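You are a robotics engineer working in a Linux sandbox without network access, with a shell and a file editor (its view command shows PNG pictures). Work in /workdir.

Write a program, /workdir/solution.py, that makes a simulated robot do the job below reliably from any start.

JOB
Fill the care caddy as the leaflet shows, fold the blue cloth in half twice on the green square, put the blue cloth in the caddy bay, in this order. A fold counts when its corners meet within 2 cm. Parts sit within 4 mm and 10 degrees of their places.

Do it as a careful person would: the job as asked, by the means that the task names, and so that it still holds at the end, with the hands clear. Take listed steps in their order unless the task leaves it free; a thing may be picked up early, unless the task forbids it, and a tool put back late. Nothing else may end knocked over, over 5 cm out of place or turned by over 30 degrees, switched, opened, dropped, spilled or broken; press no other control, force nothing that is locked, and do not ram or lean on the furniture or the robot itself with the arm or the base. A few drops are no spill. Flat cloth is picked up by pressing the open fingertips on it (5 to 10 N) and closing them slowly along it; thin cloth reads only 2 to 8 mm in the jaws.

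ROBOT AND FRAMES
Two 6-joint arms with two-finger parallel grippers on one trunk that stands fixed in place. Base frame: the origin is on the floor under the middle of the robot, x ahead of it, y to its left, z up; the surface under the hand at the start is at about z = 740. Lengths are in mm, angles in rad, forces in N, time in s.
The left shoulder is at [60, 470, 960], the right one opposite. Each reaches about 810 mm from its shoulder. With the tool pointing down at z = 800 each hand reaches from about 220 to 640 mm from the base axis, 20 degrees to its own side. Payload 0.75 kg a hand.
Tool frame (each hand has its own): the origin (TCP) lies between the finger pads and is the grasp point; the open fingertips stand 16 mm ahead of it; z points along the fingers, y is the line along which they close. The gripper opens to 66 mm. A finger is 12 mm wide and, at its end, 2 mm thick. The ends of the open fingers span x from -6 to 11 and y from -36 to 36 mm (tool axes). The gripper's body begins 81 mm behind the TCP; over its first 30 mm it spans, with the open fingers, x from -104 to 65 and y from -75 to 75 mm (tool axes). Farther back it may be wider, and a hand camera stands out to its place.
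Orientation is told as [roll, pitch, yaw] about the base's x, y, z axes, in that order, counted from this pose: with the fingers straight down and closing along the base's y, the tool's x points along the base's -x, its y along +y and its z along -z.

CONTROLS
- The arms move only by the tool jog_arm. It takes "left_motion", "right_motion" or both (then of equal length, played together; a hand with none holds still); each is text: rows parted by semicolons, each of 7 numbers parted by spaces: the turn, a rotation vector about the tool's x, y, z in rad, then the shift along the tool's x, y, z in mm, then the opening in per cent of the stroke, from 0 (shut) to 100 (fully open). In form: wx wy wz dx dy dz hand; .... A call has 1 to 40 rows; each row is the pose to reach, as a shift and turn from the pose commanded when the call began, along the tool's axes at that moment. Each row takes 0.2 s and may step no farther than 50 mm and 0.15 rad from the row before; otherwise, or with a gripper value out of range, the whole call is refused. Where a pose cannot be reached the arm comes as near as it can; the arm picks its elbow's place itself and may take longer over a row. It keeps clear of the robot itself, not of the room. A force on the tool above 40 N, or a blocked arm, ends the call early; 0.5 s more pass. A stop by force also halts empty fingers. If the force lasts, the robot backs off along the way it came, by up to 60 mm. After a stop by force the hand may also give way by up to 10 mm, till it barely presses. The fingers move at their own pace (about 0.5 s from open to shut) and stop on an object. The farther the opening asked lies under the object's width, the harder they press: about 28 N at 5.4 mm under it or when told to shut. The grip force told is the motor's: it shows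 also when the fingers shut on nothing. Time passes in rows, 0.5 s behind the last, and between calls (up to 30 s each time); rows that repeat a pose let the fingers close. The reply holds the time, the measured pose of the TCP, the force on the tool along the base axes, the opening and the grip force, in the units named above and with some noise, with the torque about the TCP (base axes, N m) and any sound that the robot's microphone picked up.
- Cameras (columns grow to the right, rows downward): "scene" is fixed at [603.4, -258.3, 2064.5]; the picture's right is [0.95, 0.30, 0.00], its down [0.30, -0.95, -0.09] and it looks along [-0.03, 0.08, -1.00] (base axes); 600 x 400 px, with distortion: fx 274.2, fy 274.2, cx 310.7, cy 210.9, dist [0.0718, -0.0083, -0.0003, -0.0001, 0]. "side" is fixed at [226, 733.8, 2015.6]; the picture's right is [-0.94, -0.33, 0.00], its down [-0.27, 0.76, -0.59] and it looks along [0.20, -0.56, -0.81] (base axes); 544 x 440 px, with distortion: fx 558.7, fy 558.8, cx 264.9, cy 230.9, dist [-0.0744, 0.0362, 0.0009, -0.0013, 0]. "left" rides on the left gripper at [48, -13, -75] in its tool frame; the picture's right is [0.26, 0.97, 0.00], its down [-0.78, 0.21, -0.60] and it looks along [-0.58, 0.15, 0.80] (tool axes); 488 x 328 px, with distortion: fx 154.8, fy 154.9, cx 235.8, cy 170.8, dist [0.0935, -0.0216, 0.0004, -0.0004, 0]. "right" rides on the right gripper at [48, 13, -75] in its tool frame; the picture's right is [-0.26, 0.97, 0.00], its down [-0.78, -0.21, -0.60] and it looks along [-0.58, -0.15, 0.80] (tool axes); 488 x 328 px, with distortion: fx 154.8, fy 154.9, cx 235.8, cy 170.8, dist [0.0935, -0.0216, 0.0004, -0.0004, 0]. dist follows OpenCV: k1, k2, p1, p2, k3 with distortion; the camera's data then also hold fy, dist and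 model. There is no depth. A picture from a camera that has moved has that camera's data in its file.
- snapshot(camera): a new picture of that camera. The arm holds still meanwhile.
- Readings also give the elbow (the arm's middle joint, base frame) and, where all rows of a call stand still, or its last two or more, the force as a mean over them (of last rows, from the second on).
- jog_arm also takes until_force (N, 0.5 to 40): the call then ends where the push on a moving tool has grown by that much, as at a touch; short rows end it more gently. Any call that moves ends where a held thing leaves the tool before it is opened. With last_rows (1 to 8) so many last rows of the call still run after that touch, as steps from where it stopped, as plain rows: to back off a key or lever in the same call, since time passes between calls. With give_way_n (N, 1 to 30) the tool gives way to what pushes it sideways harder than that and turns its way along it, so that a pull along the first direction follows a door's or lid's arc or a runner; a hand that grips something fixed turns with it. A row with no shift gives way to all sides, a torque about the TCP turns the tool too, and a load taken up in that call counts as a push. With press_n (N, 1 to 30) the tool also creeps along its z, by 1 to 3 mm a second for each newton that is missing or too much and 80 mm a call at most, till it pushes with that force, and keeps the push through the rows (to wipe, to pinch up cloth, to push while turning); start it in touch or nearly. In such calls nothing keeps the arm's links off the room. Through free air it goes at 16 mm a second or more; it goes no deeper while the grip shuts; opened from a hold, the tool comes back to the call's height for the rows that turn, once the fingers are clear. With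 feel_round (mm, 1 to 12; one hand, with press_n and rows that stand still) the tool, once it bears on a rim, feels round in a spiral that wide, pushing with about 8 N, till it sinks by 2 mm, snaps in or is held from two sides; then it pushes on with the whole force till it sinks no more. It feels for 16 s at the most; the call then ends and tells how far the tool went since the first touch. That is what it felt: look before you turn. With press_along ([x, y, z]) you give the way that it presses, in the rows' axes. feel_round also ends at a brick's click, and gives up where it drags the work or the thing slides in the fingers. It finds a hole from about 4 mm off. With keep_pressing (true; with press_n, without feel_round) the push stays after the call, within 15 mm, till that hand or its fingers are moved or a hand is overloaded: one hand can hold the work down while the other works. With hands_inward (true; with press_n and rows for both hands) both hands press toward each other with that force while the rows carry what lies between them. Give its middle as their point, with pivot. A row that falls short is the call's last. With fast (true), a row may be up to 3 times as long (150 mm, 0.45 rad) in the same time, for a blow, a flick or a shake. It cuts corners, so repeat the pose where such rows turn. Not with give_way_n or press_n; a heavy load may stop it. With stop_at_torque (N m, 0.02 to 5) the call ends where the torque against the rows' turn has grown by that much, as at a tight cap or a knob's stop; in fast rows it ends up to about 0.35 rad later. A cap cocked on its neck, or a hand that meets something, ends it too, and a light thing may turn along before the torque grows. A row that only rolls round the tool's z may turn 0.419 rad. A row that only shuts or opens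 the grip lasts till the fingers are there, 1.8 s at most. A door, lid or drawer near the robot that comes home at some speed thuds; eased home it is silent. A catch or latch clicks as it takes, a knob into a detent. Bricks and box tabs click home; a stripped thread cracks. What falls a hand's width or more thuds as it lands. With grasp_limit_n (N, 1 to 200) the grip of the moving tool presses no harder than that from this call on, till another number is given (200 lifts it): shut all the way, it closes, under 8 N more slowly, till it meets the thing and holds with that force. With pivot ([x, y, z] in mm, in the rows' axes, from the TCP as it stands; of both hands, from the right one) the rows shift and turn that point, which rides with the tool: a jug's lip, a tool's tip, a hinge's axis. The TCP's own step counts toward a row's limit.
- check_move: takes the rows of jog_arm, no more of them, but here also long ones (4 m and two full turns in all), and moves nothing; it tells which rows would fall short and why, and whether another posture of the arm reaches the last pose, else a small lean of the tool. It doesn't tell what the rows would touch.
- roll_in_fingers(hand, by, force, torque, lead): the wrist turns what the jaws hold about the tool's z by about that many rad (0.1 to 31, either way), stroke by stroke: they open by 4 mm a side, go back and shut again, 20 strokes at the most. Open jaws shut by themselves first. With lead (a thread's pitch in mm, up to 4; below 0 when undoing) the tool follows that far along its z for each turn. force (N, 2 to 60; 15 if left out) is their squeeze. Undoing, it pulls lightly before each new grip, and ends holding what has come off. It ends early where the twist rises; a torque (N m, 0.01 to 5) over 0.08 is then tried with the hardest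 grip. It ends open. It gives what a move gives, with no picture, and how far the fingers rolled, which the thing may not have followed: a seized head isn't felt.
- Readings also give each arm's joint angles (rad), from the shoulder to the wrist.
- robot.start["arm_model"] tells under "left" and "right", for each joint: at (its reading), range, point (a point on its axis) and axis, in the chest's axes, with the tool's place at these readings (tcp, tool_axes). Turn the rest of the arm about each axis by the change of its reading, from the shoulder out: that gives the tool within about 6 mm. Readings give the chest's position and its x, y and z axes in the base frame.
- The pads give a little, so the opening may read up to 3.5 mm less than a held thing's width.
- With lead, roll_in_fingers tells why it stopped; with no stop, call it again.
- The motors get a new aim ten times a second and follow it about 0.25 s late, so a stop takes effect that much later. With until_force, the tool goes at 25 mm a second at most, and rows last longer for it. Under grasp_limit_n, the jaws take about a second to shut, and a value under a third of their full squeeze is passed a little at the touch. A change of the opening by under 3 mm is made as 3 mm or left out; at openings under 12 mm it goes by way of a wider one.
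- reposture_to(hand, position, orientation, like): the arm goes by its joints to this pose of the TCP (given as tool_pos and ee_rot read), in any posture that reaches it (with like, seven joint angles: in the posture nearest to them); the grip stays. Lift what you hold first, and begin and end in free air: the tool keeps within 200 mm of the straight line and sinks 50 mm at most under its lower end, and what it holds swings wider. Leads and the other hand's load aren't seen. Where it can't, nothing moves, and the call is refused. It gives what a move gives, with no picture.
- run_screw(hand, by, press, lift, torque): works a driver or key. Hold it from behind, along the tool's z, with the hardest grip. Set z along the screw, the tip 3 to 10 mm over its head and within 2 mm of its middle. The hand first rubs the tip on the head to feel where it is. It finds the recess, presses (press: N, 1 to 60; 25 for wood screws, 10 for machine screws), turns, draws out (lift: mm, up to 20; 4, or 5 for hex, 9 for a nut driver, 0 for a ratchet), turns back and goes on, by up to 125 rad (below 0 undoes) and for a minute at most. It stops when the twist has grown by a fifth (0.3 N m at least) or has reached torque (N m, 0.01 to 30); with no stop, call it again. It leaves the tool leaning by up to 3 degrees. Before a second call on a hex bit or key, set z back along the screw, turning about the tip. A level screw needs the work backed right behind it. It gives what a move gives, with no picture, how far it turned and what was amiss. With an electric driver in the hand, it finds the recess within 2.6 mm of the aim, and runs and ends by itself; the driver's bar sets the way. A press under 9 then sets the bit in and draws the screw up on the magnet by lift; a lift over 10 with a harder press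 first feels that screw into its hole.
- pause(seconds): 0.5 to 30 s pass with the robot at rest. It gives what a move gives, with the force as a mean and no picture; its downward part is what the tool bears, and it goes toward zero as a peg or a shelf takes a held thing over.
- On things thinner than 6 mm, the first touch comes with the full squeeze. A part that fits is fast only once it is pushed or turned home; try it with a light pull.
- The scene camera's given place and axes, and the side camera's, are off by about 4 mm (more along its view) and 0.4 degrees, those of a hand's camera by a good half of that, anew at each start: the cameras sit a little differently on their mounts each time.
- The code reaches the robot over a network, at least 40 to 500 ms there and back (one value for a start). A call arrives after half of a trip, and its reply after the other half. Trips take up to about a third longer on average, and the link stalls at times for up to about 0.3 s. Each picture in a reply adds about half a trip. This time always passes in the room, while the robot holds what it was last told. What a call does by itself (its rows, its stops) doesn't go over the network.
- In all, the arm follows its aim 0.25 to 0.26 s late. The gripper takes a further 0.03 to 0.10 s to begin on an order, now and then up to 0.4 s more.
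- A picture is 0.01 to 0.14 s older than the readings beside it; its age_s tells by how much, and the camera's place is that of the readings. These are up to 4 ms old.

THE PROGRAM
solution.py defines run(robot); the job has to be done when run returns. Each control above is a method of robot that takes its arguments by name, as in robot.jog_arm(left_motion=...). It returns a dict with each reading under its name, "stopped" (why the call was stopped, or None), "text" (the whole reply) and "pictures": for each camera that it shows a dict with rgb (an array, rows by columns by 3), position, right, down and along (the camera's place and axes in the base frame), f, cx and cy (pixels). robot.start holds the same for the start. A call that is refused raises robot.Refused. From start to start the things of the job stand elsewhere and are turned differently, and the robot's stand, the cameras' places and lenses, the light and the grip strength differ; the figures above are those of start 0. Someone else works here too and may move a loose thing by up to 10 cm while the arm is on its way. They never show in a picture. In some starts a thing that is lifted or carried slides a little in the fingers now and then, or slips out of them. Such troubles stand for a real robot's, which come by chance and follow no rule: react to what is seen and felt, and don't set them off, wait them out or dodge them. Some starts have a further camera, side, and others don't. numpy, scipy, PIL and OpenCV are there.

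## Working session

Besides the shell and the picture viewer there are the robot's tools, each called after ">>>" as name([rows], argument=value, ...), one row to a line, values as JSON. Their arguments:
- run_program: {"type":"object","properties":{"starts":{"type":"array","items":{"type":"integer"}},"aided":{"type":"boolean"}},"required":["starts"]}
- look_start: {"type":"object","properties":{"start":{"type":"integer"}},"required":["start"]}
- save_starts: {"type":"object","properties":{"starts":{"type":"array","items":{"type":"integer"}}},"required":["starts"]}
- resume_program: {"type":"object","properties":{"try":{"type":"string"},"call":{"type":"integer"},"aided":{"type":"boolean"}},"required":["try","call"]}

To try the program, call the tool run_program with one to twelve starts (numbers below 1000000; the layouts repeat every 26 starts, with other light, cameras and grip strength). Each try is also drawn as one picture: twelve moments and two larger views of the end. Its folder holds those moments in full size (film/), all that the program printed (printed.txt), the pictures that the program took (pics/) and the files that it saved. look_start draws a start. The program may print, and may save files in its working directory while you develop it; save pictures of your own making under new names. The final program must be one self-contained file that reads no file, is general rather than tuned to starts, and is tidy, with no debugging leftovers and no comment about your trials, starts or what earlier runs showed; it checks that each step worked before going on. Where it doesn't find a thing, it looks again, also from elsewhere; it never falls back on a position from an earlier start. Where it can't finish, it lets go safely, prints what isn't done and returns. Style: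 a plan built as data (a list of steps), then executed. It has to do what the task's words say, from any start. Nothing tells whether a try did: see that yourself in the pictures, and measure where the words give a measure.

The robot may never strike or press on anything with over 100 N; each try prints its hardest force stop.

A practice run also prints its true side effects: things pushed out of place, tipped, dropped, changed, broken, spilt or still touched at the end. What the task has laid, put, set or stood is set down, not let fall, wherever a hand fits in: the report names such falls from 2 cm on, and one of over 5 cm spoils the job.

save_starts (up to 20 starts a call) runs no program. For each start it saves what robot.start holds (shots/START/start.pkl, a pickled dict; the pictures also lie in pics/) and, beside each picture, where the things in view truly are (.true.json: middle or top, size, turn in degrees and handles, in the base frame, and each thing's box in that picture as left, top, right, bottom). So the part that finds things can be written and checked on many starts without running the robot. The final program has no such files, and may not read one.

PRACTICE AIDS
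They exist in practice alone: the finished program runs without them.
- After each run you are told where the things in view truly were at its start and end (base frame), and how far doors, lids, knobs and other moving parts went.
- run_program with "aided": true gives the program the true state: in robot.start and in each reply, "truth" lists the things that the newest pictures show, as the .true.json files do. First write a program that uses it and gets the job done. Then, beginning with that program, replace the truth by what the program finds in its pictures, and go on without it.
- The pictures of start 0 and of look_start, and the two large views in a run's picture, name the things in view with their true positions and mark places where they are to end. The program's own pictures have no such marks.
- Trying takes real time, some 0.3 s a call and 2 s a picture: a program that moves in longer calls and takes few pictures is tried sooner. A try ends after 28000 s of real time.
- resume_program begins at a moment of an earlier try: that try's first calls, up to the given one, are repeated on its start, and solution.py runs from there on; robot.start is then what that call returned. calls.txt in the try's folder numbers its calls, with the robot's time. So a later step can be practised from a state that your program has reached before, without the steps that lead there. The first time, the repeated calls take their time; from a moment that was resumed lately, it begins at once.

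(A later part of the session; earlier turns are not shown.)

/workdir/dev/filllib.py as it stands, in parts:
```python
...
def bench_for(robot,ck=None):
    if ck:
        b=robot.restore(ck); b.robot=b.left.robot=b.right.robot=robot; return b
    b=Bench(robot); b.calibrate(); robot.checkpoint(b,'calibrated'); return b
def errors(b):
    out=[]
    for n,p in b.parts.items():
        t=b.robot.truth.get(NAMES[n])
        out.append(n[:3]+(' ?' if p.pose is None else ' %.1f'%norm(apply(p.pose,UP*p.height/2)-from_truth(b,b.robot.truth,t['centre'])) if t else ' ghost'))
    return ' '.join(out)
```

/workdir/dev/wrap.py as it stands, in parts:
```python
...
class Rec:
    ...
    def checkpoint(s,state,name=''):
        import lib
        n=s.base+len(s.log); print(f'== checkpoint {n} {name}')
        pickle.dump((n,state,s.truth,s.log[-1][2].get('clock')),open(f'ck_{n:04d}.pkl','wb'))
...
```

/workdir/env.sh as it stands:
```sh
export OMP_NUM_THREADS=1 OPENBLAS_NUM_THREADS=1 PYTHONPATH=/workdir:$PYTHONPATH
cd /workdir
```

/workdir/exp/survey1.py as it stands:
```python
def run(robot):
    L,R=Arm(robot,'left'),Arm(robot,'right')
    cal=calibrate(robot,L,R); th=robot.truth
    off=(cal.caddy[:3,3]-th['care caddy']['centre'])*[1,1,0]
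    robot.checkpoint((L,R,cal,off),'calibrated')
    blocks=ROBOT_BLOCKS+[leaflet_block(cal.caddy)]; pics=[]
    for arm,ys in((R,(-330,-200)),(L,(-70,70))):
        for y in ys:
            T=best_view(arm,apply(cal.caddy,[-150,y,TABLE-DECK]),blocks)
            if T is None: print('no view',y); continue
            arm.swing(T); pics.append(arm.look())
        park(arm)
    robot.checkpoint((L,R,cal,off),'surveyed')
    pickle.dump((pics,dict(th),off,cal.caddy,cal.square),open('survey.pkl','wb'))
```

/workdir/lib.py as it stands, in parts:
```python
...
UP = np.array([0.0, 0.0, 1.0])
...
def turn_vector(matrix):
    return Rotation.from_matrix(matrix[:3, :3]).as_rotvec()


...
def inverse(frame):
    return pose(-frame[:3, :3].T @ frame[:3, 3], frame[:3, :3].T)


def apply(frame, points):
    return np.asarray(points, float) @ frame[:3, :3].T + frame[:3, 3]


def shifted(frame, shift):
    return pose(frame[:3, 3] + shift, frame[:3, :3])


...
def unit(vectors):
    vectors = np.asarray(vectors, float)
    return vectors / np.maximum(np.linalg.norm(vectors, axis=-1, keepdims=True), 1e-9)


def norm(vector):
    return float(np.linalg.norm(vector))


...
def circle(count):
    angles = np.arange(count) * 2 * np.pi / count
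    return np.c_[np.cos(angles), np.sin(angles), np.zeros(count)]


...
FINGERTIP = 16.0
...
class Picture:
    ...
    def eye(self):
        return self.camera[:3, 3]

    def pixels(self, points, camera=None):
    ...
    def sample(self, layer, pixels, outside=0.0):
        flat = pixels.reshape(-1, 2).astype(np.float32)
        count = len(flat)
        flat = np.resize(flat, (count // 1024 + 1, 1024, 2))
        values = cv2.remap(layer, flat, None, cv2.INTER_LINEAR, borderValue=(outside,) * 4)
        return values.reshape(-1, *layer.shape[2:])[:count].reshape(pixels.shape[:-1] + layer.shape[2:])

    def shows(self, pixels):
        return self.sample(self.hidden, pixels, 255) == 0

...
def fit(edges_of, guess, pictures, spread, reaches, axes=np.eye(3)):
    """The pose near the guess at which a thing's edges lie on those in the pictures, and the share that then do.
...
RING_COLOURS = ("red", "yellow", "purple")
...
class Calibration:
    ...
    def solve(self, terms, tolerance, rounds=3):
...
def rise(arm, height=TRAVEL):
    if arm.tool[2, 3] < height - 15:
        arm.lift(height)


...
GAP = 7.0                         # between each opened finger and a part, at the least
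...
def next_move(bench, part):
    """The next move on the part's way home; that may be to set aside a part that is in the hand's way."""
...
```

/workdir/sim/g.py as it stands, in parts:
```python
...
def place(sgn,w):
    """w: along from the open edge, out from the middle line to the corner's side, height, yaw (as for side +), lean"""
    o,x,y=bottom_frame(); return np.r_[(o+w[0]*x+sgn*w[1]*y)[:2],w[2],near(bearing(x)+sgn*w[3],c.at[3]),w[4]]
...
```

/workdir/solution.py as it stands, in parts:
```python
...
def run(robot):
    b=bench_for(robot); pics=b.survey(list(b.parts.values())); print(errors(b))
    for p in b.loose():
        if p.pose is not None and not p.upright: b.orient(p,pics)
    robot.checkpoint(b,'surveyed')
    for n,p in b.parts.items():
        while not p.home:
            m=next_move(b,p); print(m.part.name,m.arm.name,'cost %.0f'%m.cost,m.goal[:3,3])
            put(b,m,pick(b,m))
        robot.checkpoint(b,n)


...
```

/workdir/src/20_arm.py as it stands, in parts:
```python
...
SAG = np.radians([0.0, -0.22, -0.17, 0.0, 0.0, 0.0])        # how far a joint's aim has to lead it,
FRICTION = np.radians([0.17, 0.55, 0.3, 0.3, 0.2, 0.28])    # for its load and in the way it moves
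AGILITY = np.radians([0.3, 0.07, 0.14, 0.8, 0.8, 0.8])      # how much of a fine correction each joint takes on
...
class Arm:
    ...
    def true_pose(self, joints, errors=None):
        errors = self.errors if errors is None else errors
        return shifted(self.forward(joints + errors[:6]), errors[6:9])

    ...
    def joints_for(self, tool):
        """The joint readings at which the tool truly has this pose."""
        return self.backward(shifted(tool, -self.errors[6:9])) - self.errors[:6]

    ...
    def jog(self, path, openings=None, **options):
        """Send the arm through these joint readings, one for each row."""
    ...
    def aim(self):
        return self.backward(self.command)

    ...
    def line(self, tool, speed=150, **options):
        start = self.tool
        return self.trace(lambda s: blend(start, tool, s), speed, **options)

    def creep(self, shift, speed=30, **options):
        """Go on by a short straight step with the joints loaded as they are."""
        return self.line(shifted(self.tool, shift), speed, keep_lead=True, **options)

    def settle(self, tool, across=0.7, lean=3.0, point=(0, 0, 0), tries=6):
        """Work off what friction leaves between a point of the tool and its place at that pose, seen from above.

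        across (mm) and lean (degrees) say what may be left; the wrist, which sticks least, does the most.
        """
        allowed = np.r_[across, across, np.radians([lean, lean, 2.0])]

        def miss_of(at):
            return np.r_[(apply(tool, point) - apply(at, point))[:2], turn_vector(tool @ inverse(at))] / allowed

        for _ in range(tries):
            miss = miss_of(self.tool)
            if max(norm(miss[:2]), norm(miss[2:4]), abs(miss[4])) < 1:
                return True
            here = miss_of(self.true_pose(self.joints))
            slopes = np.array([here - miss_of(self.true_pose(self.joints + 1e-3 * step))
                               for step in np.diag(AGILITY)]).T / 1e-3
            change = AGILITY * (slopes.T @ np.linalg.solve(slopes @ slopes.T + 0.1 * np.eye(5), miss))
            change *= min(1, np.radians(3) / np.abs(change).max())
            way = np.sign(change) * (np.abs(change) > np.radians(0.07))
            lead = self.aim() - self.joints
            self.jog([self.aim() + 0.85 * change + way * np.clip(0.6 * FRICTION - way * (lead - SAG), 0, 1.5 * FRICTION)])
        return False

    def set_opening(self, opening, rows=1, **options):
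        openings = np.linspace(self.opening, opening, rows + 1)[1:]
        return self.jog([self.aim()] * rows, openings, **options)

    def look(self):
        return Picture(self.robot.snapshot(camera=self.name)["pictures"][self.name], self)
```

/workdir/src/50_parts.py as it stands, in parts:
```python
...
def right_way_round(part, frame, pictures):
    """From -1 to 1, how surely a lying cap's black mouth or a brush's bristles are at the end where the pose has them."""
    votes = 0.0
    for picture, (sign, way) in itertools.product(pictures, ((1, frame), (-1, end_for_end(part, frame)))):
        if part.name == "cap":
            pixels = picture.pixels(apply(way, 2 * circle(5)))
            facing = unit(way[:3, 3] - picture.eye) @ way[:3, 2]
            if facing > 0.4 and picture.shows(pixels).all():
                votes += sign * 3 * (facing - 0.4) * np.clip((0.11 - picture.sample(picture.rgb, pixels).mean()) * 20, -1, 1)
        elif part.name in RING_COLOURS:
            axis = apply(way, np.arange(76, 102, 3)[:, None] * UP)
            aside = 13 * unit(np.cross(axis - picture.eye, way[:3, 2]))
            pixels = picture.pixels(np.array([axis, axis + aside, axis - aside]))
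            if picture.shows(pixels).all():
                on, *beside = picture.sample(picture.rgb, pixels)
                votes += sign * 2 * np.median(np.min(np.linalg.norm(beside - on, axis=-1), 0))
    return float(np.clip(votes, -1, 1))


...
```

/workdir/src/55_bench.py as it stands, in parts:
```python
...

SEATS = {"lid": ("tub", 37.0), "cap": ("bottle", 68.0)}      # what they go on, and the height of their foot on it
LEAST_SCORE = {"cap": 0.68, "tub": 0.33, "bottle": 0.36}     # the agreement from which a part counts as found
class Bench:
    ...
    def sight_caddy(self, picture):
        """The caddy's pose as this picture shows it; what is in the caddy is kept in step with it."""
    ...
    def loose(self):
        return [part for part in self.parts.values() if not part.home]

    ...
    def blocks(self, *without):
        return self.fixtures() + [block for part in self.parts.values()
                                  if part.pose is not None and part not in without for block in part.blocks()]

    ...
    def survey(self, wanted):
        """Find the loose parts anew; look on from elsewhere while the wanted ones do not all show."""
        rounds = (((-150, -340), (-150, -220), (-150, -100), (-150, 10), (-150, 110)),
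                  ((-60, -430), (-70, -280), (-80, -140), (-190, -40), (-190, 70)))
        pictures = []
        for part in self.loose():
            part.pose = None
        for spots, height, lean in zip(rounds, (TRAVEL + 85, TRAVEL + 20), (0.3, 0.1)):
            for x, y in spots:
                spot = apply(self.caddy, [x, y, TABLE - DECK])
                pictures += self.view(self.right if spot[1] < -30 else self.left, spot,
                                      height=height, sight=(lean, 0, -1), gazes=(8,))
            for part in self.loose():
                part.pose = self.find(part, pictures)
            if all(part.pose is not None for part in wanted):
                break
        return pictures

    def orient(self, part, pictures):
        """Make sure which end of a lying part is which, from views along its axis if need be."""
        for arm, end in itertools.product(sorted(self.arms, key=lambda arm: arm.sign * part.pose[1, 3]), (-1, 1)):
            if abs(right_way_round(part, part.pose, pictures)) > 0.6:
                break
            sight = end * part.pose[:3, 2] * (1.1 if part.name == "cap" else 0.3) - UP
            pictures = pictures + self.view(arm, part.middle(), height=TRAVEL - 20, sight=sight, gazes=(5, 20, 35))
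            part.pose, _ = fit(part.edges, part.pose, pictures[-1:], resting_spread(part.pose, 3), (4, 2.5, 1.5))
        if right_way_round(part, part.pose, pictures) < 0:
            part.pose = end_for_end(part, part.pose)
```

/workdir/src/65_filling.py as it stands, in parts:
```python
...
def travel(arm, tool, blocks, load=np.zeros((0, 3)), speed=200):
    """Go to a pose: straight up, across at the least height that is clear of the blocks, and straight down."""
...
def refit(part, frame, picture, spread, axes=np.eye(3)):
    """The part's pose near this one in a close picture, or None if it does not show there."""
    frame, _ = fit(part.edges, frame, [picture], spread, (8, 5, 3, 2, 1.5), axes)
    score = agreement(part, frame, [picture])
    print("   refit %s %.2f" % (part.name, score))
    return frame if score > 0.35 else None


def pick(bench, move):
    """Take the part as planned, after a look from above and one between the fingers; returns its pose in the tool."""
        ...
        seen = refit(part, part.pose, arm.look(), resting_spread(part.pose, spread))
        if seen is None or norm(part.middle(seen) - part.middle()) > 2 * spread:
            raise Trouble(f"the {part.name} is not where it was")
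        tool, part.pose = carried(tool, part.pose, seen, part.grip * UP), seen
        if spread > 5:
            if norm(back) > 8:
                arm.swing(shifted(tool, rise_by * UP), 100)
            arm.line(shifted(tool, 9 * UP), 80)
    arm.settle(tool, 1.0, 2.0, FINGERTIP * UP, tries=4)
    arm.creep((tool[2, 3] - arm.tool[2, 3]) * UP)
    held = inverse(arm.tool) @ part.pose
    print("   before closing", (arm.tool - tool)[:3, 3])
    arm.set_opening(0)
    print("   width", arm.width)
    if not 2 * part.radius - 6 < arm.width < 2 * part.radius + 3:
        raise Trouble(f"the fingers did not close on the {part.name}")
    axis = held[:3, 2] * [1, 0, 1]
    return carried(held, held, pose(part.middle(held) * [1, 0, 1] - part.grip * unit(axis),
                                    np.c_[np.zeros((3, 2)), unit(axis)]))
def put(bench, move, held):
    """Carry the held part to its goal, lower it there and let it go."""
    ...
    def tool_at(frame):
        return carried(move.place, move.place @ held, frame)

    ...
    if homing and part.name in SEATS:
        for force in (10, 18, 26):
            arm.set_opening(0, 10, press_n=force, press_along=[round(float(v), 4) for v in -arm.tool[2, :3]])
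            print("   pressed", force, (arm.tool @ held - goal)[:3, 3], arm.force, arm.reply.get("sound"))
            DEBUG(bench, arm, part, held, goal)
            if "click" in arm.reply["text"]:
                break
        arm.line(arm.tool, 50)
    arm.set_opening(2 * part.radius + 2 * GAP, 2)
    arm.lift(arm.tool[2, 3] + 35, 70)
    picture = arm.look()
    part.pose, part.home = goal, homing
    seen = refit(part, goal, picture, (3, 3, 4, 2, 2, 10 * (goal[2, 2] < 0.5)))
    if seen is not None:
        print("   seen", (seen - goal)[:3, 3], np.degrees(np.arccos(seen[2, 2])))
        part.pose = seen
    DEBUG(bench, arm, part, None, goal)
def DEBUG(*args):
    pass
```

View /workdir/v/a.png

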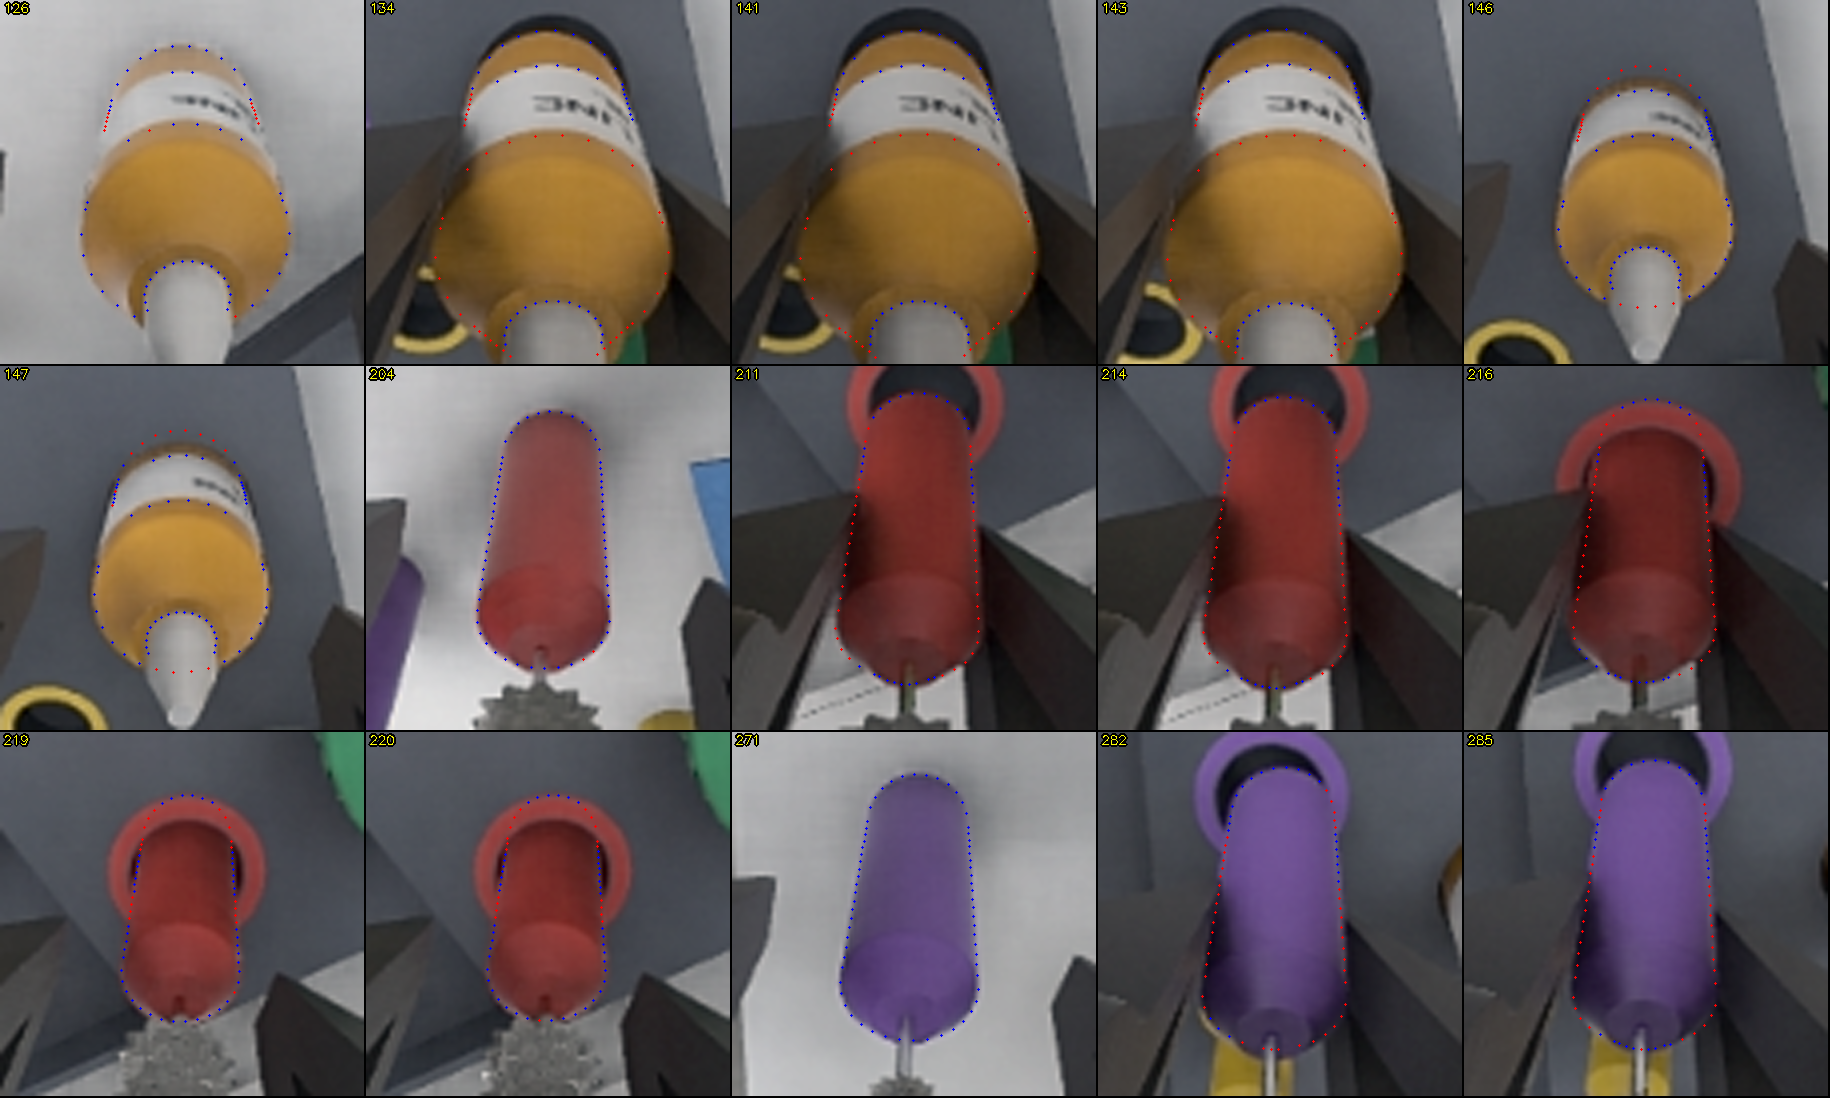

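```bash
cd /workdir; . ./env.sh; python - <<'E'
import re
s=open('src/20_arm.py').read()
a=s.index('    def settle(self'); b=s.index('    def set_opening')
s=s[:a]+'''    def miss(self, tool, point, allowed, at=None):
        """How far the tool is from a pose: a point of it seen from above, and its axes, in shares of what is allowed."""
        at = self.tool if at is None else at
        across, lean = allowed
        return np.r_[(apply(tool, point) - apply(at, point))[:2] / across,
                     np.degrees(turn_vector(tool @ inverse(at))) / [lean, lean, 2.0]]

    def steer(self, tool, point, allowed, sink=0.0):
        """One step against the miss, and down by sink; the wrist, which sticks least, does the most."""
        here = self.true_pose(self.joints)
        slopes = np.array([self.miss(tool, point, allowed, here) -
                           self.miss(tool, point, allowed, self.true_pose(self.joints + 1e-3 * step))
                           for step in np.diag(AGILITY)]).T / 1e-3
        change = AGILITY * (slopes.T @ np.linalg.solve(slopes @ slopes.T + 0.1 * np.eye(5), self.miss(tool, point, allowed)))
        change *= 0.85 * min(1, np.radians(3) / np.abs(change).max())
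        if sink:
            there = self.true_pose(self.joints + change)
            change = self.joints_for(shifted(there, (apply(here, point) - apply(there, point) - sink)[2] * UP)) - self.joints
        way = np.sign(change) * (np.abs(change) > np.radians(0.06))
        lead = self.aim() - self.joints
        return self.jog([self.aim() + change + way * np.clip(0.6 * FRICTION - way * (lead - SAG), 0, 1.5 * FRICTION)])

    def settle(self, tool, point, allowed, tries=6):
        """Work off what friction leaves of the miss; allowed holds mm across and degrees of lean."""
        for _ in range(tries):
            miss = self.miss(tool, point, allowed)
            if max(norm(miss[:2]), norm(miss[2:4]), abs(miss[4])) < 1:
                return True
            self.steer(tool, point, allowed)
        return False

    def lower(self, tool, point, allowed, step=4.0, patience=5.0):
        """Steer down to a pose in short steps, until it is reached, something snaps or the tool lags by patience (mm)."""
        lag = 0.0
        while lag < patience:
            gap = (apply(self.tool, point) - apply(tool, point))[2]
            if gap < 0.7:
                return True
            if not self.steer(tool, point, allowed, min(gap + 0.5, step)) or self.snapped:
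                break
            lag = max(lag + min(gap + 0.5, step) - gap + (apply(self.tool, point) - apply(tool, point))[2], 0)
            print("      step gap %.1f lag %.1f" % ((apply(self.tool, point) - apply(tool, point))[2], lag), (apply(self.tool, point) - apply(tool, point))[:2], self.force)
        return False

    @property
    def snapped(self):
        return any(word in self.reply["text"] for word in ("snap", "click"))

'''+s[b:]
open('src/20_arm.py','w').write(s)

s=open('src/50_parts.py').read()
old=s[s.index('            pixels = picture.pixels(apply(way, 2 * circle(5)))'):s.index('        elif part.name in RING_COLOURS:\n            axis')]
s=s.replace(old,'''            facing = unit(way[:3, 3] - picture.eye) @ way[:3, 2]
            patches = picture.pixels(apply(way, np.vstack([2 * circle(8), 4.5 * circle(8)])[:, None] + 1.5 * circle(4)))
            if facing > 0.35 and picture.shows(patches).all():
                body = picture.pixels(apply(way, 4 * circle(4)[:, None] + np.arange(8, 21, 2)[:, None] * UP))
                darkest = picture.sample(picture.rgb, patches).mean((1, 2)).min() / np.median(picture.sample(picture.rgb, body))
                votes += sign * 3 * (facing - 0.25) * np.clip((0.45 - darkest) * 6, -0.7, 1)
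''')
open('src/50_parts.py','w').write(s)

s=open('src/55_bench.py').read()
s=s.replace('("tub", 37.0)','("tub", 40.0)')
open('src/55_bench.py','w').write(s)

s=open('src/65_filling.py').read()
s=s.replace('''    frame, _ = fit(part.edges, frame, [picture], spread, (8, 5, 3, 2, 1.5), axes)
''','''    frame, _ = fit(part.edges, frame, [picture], spread, (8, 5, 3, 2, 1.5), axes)
''')
s=s.replace('''    arm.settle(tool, 1.0, 2.0, FINGERTIP * UP, tries=4)
    arm.creep((tool[2, 3] - arm.tool[2, 3]) * UP)
''','''    arm.settle(tool, FINGERTIP * UP, (2.0, 2.0), tries=3)
    arm.lower(tool, FINGERTIP * UP, (1.0, 2.0), step=6)
''')
a=s.index('    part.pose = None\n    hover'); b=s.index('    arm.set_opening(2 * part.radius + 2 * GAP, 2)')
s=s[:a]+'''    part.pose = None
    hover = (depth + 12) * UP
    travel(arm, shifted(tool_at(goal), hover), bench.blocks(), load, 160)
    arm.settle(tool_at(goal), held[:3, 3], (2.5, 2.0), tries=2)
    picture = arm.look()
    seen = refit(part, picture.tool @ held, picture, (2, 0.3, 0.7, 0.5, 4, 0.5), picture.tool[:3, :3])
    if seen is not None:
        print("   in hand", (inverse(picture.tool) @ seen - held)[:3, 3], np.degrees(turn_vector(inverse(picture.tool) @ seen @ inverse(held))))
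        held = inverse(picture.tool) @ seen
    if homing:
        caddy = bench.sight_caddy(picture)
        goal = caddy @ inverse(bench.caddy) @ bench.goal(part)
    tool, foot = tool_at(goal), held[:3, 3]
    allowed = (0.6, 2.0) if homing else (3.0, 2.0)
    print("   start", (arm.tool @ held - goal)[:3, 3])
    arm.lower(shifted(tool, (depth + 4) * UP), foot, allowed)
    print("   settled", arm.settle(tool, foot, allowed), (arm.tool @ held - goal)[:3, 3])
    DEBUG(bench, arm, part, held, goal)
    arm.lower(shifted(tool, -8 * UP), foot, allowed, patience=22 if homing and part.name in SEATS else 5)
    print("   lowered", (arm.tool @ held - goal)[:3, 3], arm.force)
    DEBUG(bench, arm, part, held, goal)
    arm.line(arm.tool, 50)
'''+s[b:]
open('src/65_filling.py','w').write(s)
E
cat > exp/fill1.py <<'E'
from dev.filllib import *
def run(robot):
    b=bench_for(robot); pics=b.survey(list(b.parts.values())); print(errors(b))
    for p in b.loose():
        if p.pose is not None and not p.upright: b.orient(p,pics)
    robot.checkpoint(b,'surveyed')
    for n,p in b.parts.items():
        for k in range(4):
            if p.home: break
            try:
                m=next_move(b,p); print(m.part.name,m.arm.name,'cost %.0f'%m.cost,m.goal[:3,3],'tilt %.0f'%np.degrees(np.arccos(-m.place[2,2])))
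                put(b,m,pick(b,m))
            except Trouble as t:
                print('TROUBLE',t); rise(b.busy); pics=b.survey([p]); print(errors(b))
                for q in b.loose():
                    if q.pose is not None and not q.upright: b.orient(q,pics)
        robot.checkpoint(b,n)
E
grep -n "settle(" dev/clothlib.py | head; python build.py exp/fill1.py
```

```text
34:        R.opening=opening; R.swing(shifted(T,[0,0,50])); R.line(T,80); R.settle(T,3,.3,tries=3)
74:        R.opening=opening; R.swing(shifted(T,[0,0,45])); R.line(T,80); R.settle(T,2.5,.3,s.TIP,tries=3); z0=s.tip()[2]
118:    s.sweep([np.r_[mid[:2],TABLE+height],e+UP*4],shifted(G,UP*4)); R.settle(G,2,2,s.TIP,tries=2)
152:    R=s.R; R.opening=W; R.swing(shifted(T,[0,0,45])); R.line(T,80); R.settle(T,2.5,.3,s.TIP,tries=3); p=apply(T,s.TIP)
159:    R=s.R; R.opening=W; R.swing(shifted(T,[0,0,45])); R.line(T,80); R.settle(T,2.5,.3,s.TIP,tries=3); p=apply(T,s.TIP)
171:    R.trace(way,speed); R.settle(G,2,3,s.TIP,tries=2)
189:        R.opening=W; R.swing(shifted(T,[0,0,35])); R.line(T,90); R.settle(T,2.5,.4,s.TIP,tries=3); s.press(W,8,force); S=R.command; t=np.arange(1,11)/10
197:    R.settle(way(1),2,3,s.TIP,tries=2)
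219:    R.opening=W; R.swing(shifted(T,[0,0,35])); R.line(T,90); R.settle(T,2.5,.4,s.TIP,tries=3); s.press(W,8,force); S=R.command; t=np.arange(1,11)/10
232:    way=polyline(s,[ws[-2],world(o2,x2,y2,W[-1],ws[-2][3])],f); R.trace(way,speed); R.settle(way(1),2,3,s.TIP,tries=2); s.snap(tag); print('   held',rel(s.shots[-1][3]),'tip z %.0f'%(s.tip()[2]-TABLE))
```

>>> run_program(starts=[24,5,8], aided=true)

```text
start 24: the program ran to its end; ended at 515 s after 348 calls; force stops 0; side effects: none; picture: runs/041_start24/film.png
truly, at the start (base frame, mm): grease tub middle [373.0, 199.0, 764.0], turned 75.0 degrees; oil bottle middle [365.0, 24.0, 785.0], turned -178.0 degrees; red nozzle brush middle [331.0, -69.0, 793.0], turned -57.0 degrees; yellow nozzle brush middle [345.0, -159.0, 793.0], turned -97.0 degrees; purple nozzle brush middle [284.0, -88.0, 793.0], turned -58.0 degrees; grease tub lid middle [318.0, 100.0, 746.0], turned 104.0 degrees; oil bottle cap middle [329.0, -208.0, 749.0], turned 140.0 degrees; blue cloth middle [506.0, -219.0, 741.0], its own corners [[357.0, -76.0, 741.0], [363.0, -357.0, 741.0], [646.0, -356.0, 741.0], [641.0, -76.0, 743.0]], 100% lying open; green square top [577.0, -565.0, 740.0], turned 90.0 degrees; caddy bay top [512.0, 50.0, 744.0], turned 90.0 degrees; care caddy middle [512.0, 105.0, 750.0], turned -90.0 degrees; caddy leaflet middle [747.0, 32.0, 873.0], turned -91.0 degrees
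truly, at the end (base frame, mm): grease tub middle [559.0, 222.0, 768.0], turned 51.0 degrees; oil bottle middle [469.0, 222.0, 789.0], turned -168.0 degrees; red nozzle brush middle [574.0, 166.0, 797.0], turned 15.0 degrees; yellow nozzle brush middle [513.0, 166.0, 797.0], turned -97.0 degrees; purple nozzle brush middle [454.0, 165.0, 797.0], turned 25.0 degrees; grease tub lid middle [559.0, 222.0, 791.0], turned 104.0 degrees; oil bottle cap middle [469.0, 222.0, 827.0], turned -166.0 degrees; blue cloth middle [506.0, -219.0, 741.0], its own corners [[357.0, -76.0, 741.0], [363.0, -357.0, 741.0], [646.0, -356.0, 741.0], [641.0, -76.0, 743.0]], 100% lying open; green square top [577.0, -565.0, 740.0], turned 90.0 degrees; caddy bay top [513.0, 49.0, 744.0], turned 90.0 degrees; care caddy middle [513.0, 104.0, 750.0], turned -90.0 degrees; caddy leaflet middle [747.0, 32.0, 873.0], turned -91.0 degrees
truly, parts that move: white spares box right front ear turns from 90 (shut) to 0 (open) degrees: -0 at the start, -0 to -0 on the way, -0 at the end
6.2 166.5 744. ] tilt 0
   refit yellow 0.87
   refit yellow 0.94
      step gap 4.5 lag 1.8 [0.7 0.4] [ 1.5 -3.1  3.7]
      step gap -1.6 lag 0.7 [0.6 1.1] [-0.4  1.3  4.3]
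   before closing [ 0.6  1.  -1.6]
   width 18.7
   refit yellow 0.63
   in hand [-0.9  0.3 -0.2] [ 0.2  0.8 -0. ]
   caddy 0.48 [ 0.1  0.5 -0. ] [-0.4 -0.  -0.1]
   start [-0.1 -1.2 30.3]
      step gap 6.9 lag 0.6 [-0.7 -0.6] [ 3.8 -2.8  3.4]
      step gap 4.1 lag 1.8 [-0.  -0.9] [-0.3 -1.   4.7]
      step gap -0.1 lag 1.6 [-0.3  0.1] [-1.4  0.9  3.2]
   settled True [-0.3  0.1 19.9]
      TRUE [-1.   1.8] foot [765.0, 872.0] tilt 0
      step gap 24.5 lag 0.7 [0.9 0.1] [ 3.9 -2.   3.7]
      step gap 19.8 lag 0.0 [-0.8  0.1] [-4.6  3.3  3.9]
      step gap 14.9 lag 0.0 [-0.4 -0.4] [ 2.4 -1.2  3.1]
      step gap 12.5 lag 1.6 [ 0.8 -0.6] [ 3.3 -2.8  2.9]
      step gap 8.3 lag 1.4 [-0.1  0.1] [ 3.6 -1.   4.1]
      step gap 7.1 lag 4.3 [ 0.8 -0.4] [ 3.6 -3.2  9.4]
      step gap 7.0 lag 8.2 [ 1.  -0.5] [-2.7  1.3 12.9]
   lowered [ 1.  -0.5 -1. ] [-2.7  1.3 12.9]
      TRUE [1.  0.8] foot [744.0, 851.0] tilt 1
   refit yellow 0.33
      TRUE [ 1.  -0.2] foot [744.0, 851.0] tilt 0
== checkpoint 312 yellow
purple left cost 40 [456.4 167.3 744. ] tilt 10
   refit purple 0.91
   refit purple 0.97
      step gap 3.4 lag 0.0 [-1.6  1.9] [-3.   6.5  4.4]
      step gap -0.6 lag 0.0 [-0.7 -0. ] [-2.2  5.9  3. ]
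   before closing [-0.6 -0.  -0.6]
   width 18.7
   refit purple 0.68
   in hand [ 0.9  0.4 -0.5] [ 0.4  2.6 -0.1]
   caddy 0.35 [-0.1 -0.1 -0.2] [-0.2 -0.1 -0.1]
   start [-0.5  0.2 33.1]
      step gap 9.6 lag 0.5 [-0.3  0.2] [-0.9  0.7  4.5]
      step gap 6.2 lag 1.2 [-0.4 -0.2] [-0.2 -1.2  3.8]
      step gap 2.1 lag 1.0 [ 1.6 -1.2] [ 1.4 -0.7  4. ]
      step gap -0.1 lag 1.4 [-0.6 -0.1] [ 2.9 -1.7  4.3]
   settled True [-0.1 -0.3 17.8]
      TRUE [ 0.  -0.2] foot [761.0, 868.0] tilt 1
      step gap 23.6 lag 1.8 [ 0.4 -1.1] [ 0.3 -0.1  5.3]
      step gap 19.4 lag 1.6 [ 0.6 -0.3] [ 2.8 -1.9  3.9]
      step gap 15.1 lag 1.3 [ 0.6 -0.6] [ 2.8 -1.3  4.7]
      step gap 11.3 lag 1.5 [-0.4  0.6] [ 2.  -1.7  4.3]
      step gap 8.5 lag 2.7 [-0.2  0.4] [-3.9  3.2  8.2]
      step gap 8.3 lag 6.5 [ 1.3 -1. ] [-1.5  0.9  8.9]
   lowered [ 1.3 -1.   0.3] [-1.5  0.9  8.9]
      TRUE [ 0.  -0.2] foot [744.0, 851.0] tilt 1
   refit purple 0.49
   seen [ 0.2 -1.4  0.9] 1.2580992807945923
      TRUE [ 1.  -0.2] foot [744.0, 851.0] tilt 0
== checkpoint 348 purple
calls 348 wall 370 cpu 26

start 5: the program ran to its end; ended at 525 s after 371 calls; force stops 0; side effects: none; picture: runs/041_start5/film.png
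truly, at the start (base frame, mm): grease tub middle [310.0, 216.0, 764.0], turned 100.0 degrees; oil bottle middle [394.0, -87.0, 785.0], turned 147.0 degrees; red nozzle brush middle [308.0, -87.0, 793.0], turned -75.0 degrees; yellow nozzle brush middle [391.0, -194.0, 793.0], turned -64.0 degrees; purple nozzle brush middle [361.0, 33.0, 793.0], turned -57.0 degrees; grease tub lid middle [294.0, 75.0, 746.0], turned 90.0 degrees; oil bottle cap middle [338.0, -228.0, 749.0], turned 133.0 degrees; blue cloth middle [576.0, -182.0, 741.0], its own corners [[425.0, -46.0, 751.0], [438.0, -324.0, 741.0], [720.0, -314.0, 741.0], [704.0, -33.0, 743.0]], 100% lying open; green square top [577.0, -565.0, 740.0], turned 90.0 degrees; caddy bay top [512.0, 50.0, 744.0], turned 90.0 degrees; care caddy middle [512.0, 105.0, 750.0], turned -90.0 degrees
truly, at the end (base frame, mm): grease tub middle [559.0, 222.0, 768.0], turned 112.0 degrees; oil bottle middle [469.0, 222.0, 789.0], turned -177.0 degrees; red nozzle brush middle [572.0, 166.0, 797.0], turned -51.0 degrees; yellow nozzle brush middle [512.0, 167.0, 797.0], turned -5.0 degrees; purple nozzle brush middle [454.0, 167.0, 797.0], turned -82.0 degrees; grease tub lid middle [559.0, 222.0, 791.0], turned 138.0 degrees; oil bottle cap middle [469.0, 222.0, 827.0], turned 49.0 degrees; blue cloth middle [576.0, -182.0, 741.0], its own corners [[425.0, -46.0, 751.0], [438.0, -324.0, 741.0], [720.0, -314.0, 741.0], [704.0, -33.0, 743.0]], 100% lying open; green square top [577.0, -565.0, 740.0], turned 90.0 degrees; caddy bay top [513.0, 50.0, 744.0], turned 90.0 degrees; care caddy middle [513.0, 105.0, 750.0], turned -90.0 degrees; caddy leaflet middle [839.0, 41.0, 873.0], turned -87.0 degrees
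truly, parts that move: white spares box right front ear turns from 90 (shut) to 0 (open) degrees: -0 at the start, -0 to -0 on the way, -0 at the end
69.5 744. ] tilt 0
   refit yellow 0.89
   refit yellow 0.98
      step gap 6.4 lag 2.9 [ 1.4 -2.1] [ 1.  -3.4  2.8]
      step gap -2.5 lag 0.0 [0.1 0.8] [-0.2  1.4  3.4]
   before closing [ 0.   0.8 -2.5]
   width 18.7
   refit yellow 0.60
   in hand [-1.7  0.2 -0.3] [ 0.2  2.1 -0. ]
   caddy 0.48 [-0.  -0.2 -0.7] [-0.1 -0.1 -0. ]
   start [ 2.5 -1.9 33.8]
      step gap 7.3 lag 0.0 [-0.8 -0.1] [-5.3  3.2  1.5]
      step gap 3.7 lag 0.4 [-1.4  0.2] [-0.5  0.1  2. ]
      step gap 1.2 lag 1.9 [ 1.1 -0.5] [ 3.4 -2.3  4.6]
      step gap -0.7 lag 1.8 [-0.4 -0.3] [ 3.9 -3.6  3.7]
   settled False [ 0.4  0.2 16.5]
      TRUE [0.  1.8] foot [762.0, 869.0] tilt 0
      step gap 21.8 lag 1.3 [-0.   0.7] [-5.1  3.7  4.2]
      step gap 19.1 lag 2.6 [0.8 0.1] [ 0.8 -1.2  3.2]
      step gap 14.5 lag 2.0 [ 1.2 -0.4] [ 1.9 -1.5  3.7]
      step gap 10.6 lag 2.0 [ 0.3 -0. ] [ 2.8 -2.   3.5]
      step gap 6.3 lag 1.8 [-0.4 -0.4] [-0.8  0.4  5.8]
      step gap 6.2 lag 5.7 [ 0.2 -0.8] [-4.1  3.6 10.6]
   lowered [ 0.2 -0.8 -1.8] [-4.1  3.6 10.6]
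      TRUE [-1.   0.8] foot [744.0, 851.0] tilt 0
   refit yellow 0.32
      TRUE [-1.   0.8] foot [744.0, 851.0] tilt 0
== checkpoint 339 yellow
purple left cost 28 [449.4 169.3 744. ] tilt 0
   refit purple 0.83
   refit purple 0.85
      step gap 6.5 lag 1.2 [-2.6  0.5] [-3.5  4.4  3.4]
      step gap 2.7 lag 3.4 [ 1.2 -1.2] [ 1.2 -2.7  3.4]
      step gap -3.0 lag 0.9 [0.  1.5] [-5.9  8.5  3.1]
   before closing [ 0.   1.4 -3. ]
   width 18.7
   refit purple 0.69
   in hand [-0.   0.2 -0.2] [ 0.3  1.1 -0. ]
   caddy 0.51 [ 0.6 -0.1 -1.1] [-0.1  0.1  0. ]
   start [ 0.4 -0.8 34.2]
      step gap 12.2 lag 2.0 [-0.2 -1.2] [ 2.2 -1.7  4.6]
      step gap 7.5 lag 1.3 [0.3 0.3] [ 2.6 -1.8  4.2]
      step gap 3.2 lag 1.0 [-0.2  0.9] [ 1.  -0.5  3.9]
      step gap -0.8 lag 0.7 [-0.3 -0.3] [-1.  -0.1  2.7]
   settled True [-0.3 -0.3 19.2]
      TRUE [1.  1.8] foot [762.0, 870.0] tilt 1
      step gap 23.8 lag 0.6 [ 0.5 -0.9] [ 1.4 -1.8  3.3]
      step gap 18.8 lag 0.0 [-0.2 -0.3] [-0.4  1.3  3.6]
      step gap 15.3 lag 0.5 [ 0.8 -0.7] [ 1.6 -1.5  4.5]
      step gap 11.2 lag 0.4 [ 0.6 -0.8] [ 2.1 -1.4  3.5]
      step gap 8.3 lag 1.5 [ 0.5 -0.5] [ 2.3 -2.7  6.9]
      step gap 8.1 lag 5.3 [ 1.  -0.7] [-1.3  0.  12.1]
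   lowered [ 1.  -0.7  0.1] [-1.3  0.  12.1]
      TRUE [1.  0.8] foot [744.0, 851.0] tilt 1
   refit purple 0.29
      TRUE [1.  0.8] foot [744.0, 851.0] tilt 0
== checkpoint 371 purple
calls 371 wall 384 cpu 27

start 8: the program ran to its end; ended at 444 s after 280 calls; force stops 0; side effects: none; picture: runs/041_start8/film.png
truly, at the start (base frame, mm): grease tub middle [379.0, 282.0, 764.0], turned 115.0 degrees; oil bottle middle [372.0, -158.0, 785.0], turned 141.0 degrees; red nozzle brush middle [346.0, 0.0, 793.0], turned -84.0 degrees; yellow nozzle brush middle [412.0, -78.0, 793.0], turned -108.0 degrees; purple nozzle brush middle [459.0, -55.0, 793.0], turned -61.0 degrees; grease tub lid middle [375.0, 120.0, 746.0], turned 73.0 degrees; oil bottle cap middle [383.0, 200.0, 749.0], turned 123.0 degrees; blue cloth middle [621.0, -150.0, 741.0], its own corners [[481.0, 2.0, 741.0], [470.0, -280.0, 741.0], [753.0, -295.0, 741.0], [764.0, -15.0, 743.0]], 100% lying open; green square top [627.0, -515.0, 740.0], turned 90.0 degrees; caddy bay top [562.0, 100.0, 744.0], turned 90.0 degrees; care caddy middle [562.0, 155.0, 750.0], turned -90.0 degrees
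truly, at the end (base frame, mm): grease tub middle [611.0, 271.0, 768.0], turned 124.0 degrees; oil bottle middle [521.0, 271.0, 789.0], turned 91.0 degrees; red nozzle brush middle [622.0, 234.0, 803.0], turned -94.0 degrees; yellow nozzle brush middle [546.0, 217.0, 803.0], turned -78.0 degrees; purple nozzle brush middle [506.0, 216.0, 797.0], turned 23.0 degrees; grease tub lid middle [611.0, 271.0, 791.0], turned 110.0 degrees; oil bottle cap middle [521.0, 271.0, 827.0], turned -103.0 degrees; blue cloth middle [621.0, -150.0, 741.0], its own corners [[481.0, 2.0, 741.0], [470.0, -280.0, 741.0], [753.0, -295.0, 741.0], [764.0, -15.0, 743.0]], 100% lying open; green square top [627.0, -515.0, 740.0], turned 90.0 degrees; caddy bay top [565.0, 99.0, 744.0], turned 90.0 degrees; care caddy middle [565.0, 154.0, 750.0], turned -90.0 degrees; caddy leaflet middle [875.0, 64.0, 873.0], turned -94.0 degrees
 -1.6] [ 0.5 -0.9  3.1]
      step gap 23.7 lag 3.8 [ 0.7 -1.8] [12.2 -3.1  9.7]
      step gap 23.8 lag 7.9 [ 0.9 -1.8] [-7.1  2.6 12.2]
   lowered [ 0.9 -1.8 15.8] [-7.1  2.6 12.2]
      TRUE [ 1.  -1.2] foot [759.0, 867.0] tilt 2
   refit red 0.20
      TRUE [-2.  18.8] foot [749.0, 856.0] tilt 23
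== checkpoint 214 red
yellow left cost 63 [565.7 215.4 744. ] tilt 30
   refit yellow 1.00
   refit yellow 0.91
      step gap 3.9 lag 1.9 [1.6 1.1] [-2.9  6.4  4.2]
      step gap -2.3 lag 0.1 [-0.4  1. ] [-6.3 11.4  3.9]
   before closing [-0.4  0.9 -2.3]
   width 18.3
   refit yellow 0.76
   in hand [ 1.9 -0.2 -0.7] [-0.   2.5  0. ]
   caddy 0.44 [0.  0.6 0.2] [ 0.2 -0.2 -0.1]
   start [-1.1 -2.9 31.2]
      step gap 8.1 lag 0.9 [-0.3 -0.4] [ 1.8 -2.   3.8]
      step gap 4.1 lag 0.8 [-0.4 -0.4] [ 1.8 -0.9  4.4]
      step gap -0.8 lag 0.0 [-0.6 -0.3] [ 0.5 -0.8  3.9]
   settled True [-0.2  0.3 17.6]
      TRUE [0.  0.8] foot [760.0, 868.0] tilt 1
      step gap 24.6 lag 3.0 [ 1.  -1.8] [0.1 0.7 5.4]
      step gap 24.4 lag 6.8 [ 2.  -1.7] [-2.   2.5  7.2]
   lowered [ 2.  -1.7 16.4] [-2.   2.5  7.2]
      TRUE [ 1.  -1.2] foot [759.0, 867.0] tilt 2
   refit yellow 0.11
      TRUE [-19.    1.8] foot [748.0, 857.0] tilt 24
== checkpoint 244 yellow
purple left cost 56 [505.8 216.4 744. ] tilt 30
   refit purple 1.00
   refit purple 0.90
      step gap 2.2 lag 0.0 [-1.7  0.6] [-5.1  5.4  3.5]
      step gap -1.9 lag 0.0 [-1.1  0.1] [-6.1  6.7  4.3]
   before closing [-1.   0.1 -1.9]
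   width 18.3
   refit purple 0.74
   in hand [ 2.3 -0.2 -0.5] [-0.1  2.   0. ]
   caddy 0.52 [ 1.1  0.2 -0.2] [-0.1 -0.   0. ]
   start [-2.4 -3.2 30.4]
      step gap 7.1 lag 0.7 [-1.2 -2.9] [-0.8  0.6  2.7]
      step gap 2.2 lag 0.0 [-1.3 -0.5] [-2.6  1.3  3.5]
      step gap 0.6 lag 1.1 [ 0.8 -0. ] [ 0.5 -1.4  3.5]
   settled True [ 0.2  0.1 19.4]
      TRUE [1.  0.8] foot [762.0, 869.0] tilt 1
      step gap 24.4 lag 0.9 [-0.4  0.5] [-3.5  1.3  4.6]
      step gap 19.8 lag 0.4 [-0.6  0.5] [-4.   3.7  3.4]
      step gap 17.1 lag 1.7 [ 0.9 -1.4] [-0.3 -0.8  5. ]
      step gap 14.1 lag 2.7 [ 0.9 -1.9] [ 1.5 -1.8  3.9]
      step gap 9.6 lag 2.2 [-0.3 -0. ] [-6.5  5.3  4. ]
      step gap 9.7 lag 6.2 [ 1.1 -0.7] [-5.7  2.3 10.1]
   lowered [ 1.1 -0.7  1.7] [-5.7  2.3 10.1]
      TRUE [0.  0.8] foot [744.0, 851.0] tilt 1
   refit purple 0.53
   seen [3.1 0.3 2.2] 2.310572090545954
      TRUE [1.  0.8] foot [744.0, 851.0] tilt 0
== checkpoint 280 purple
calls 280 wall 315 cpu 21
```

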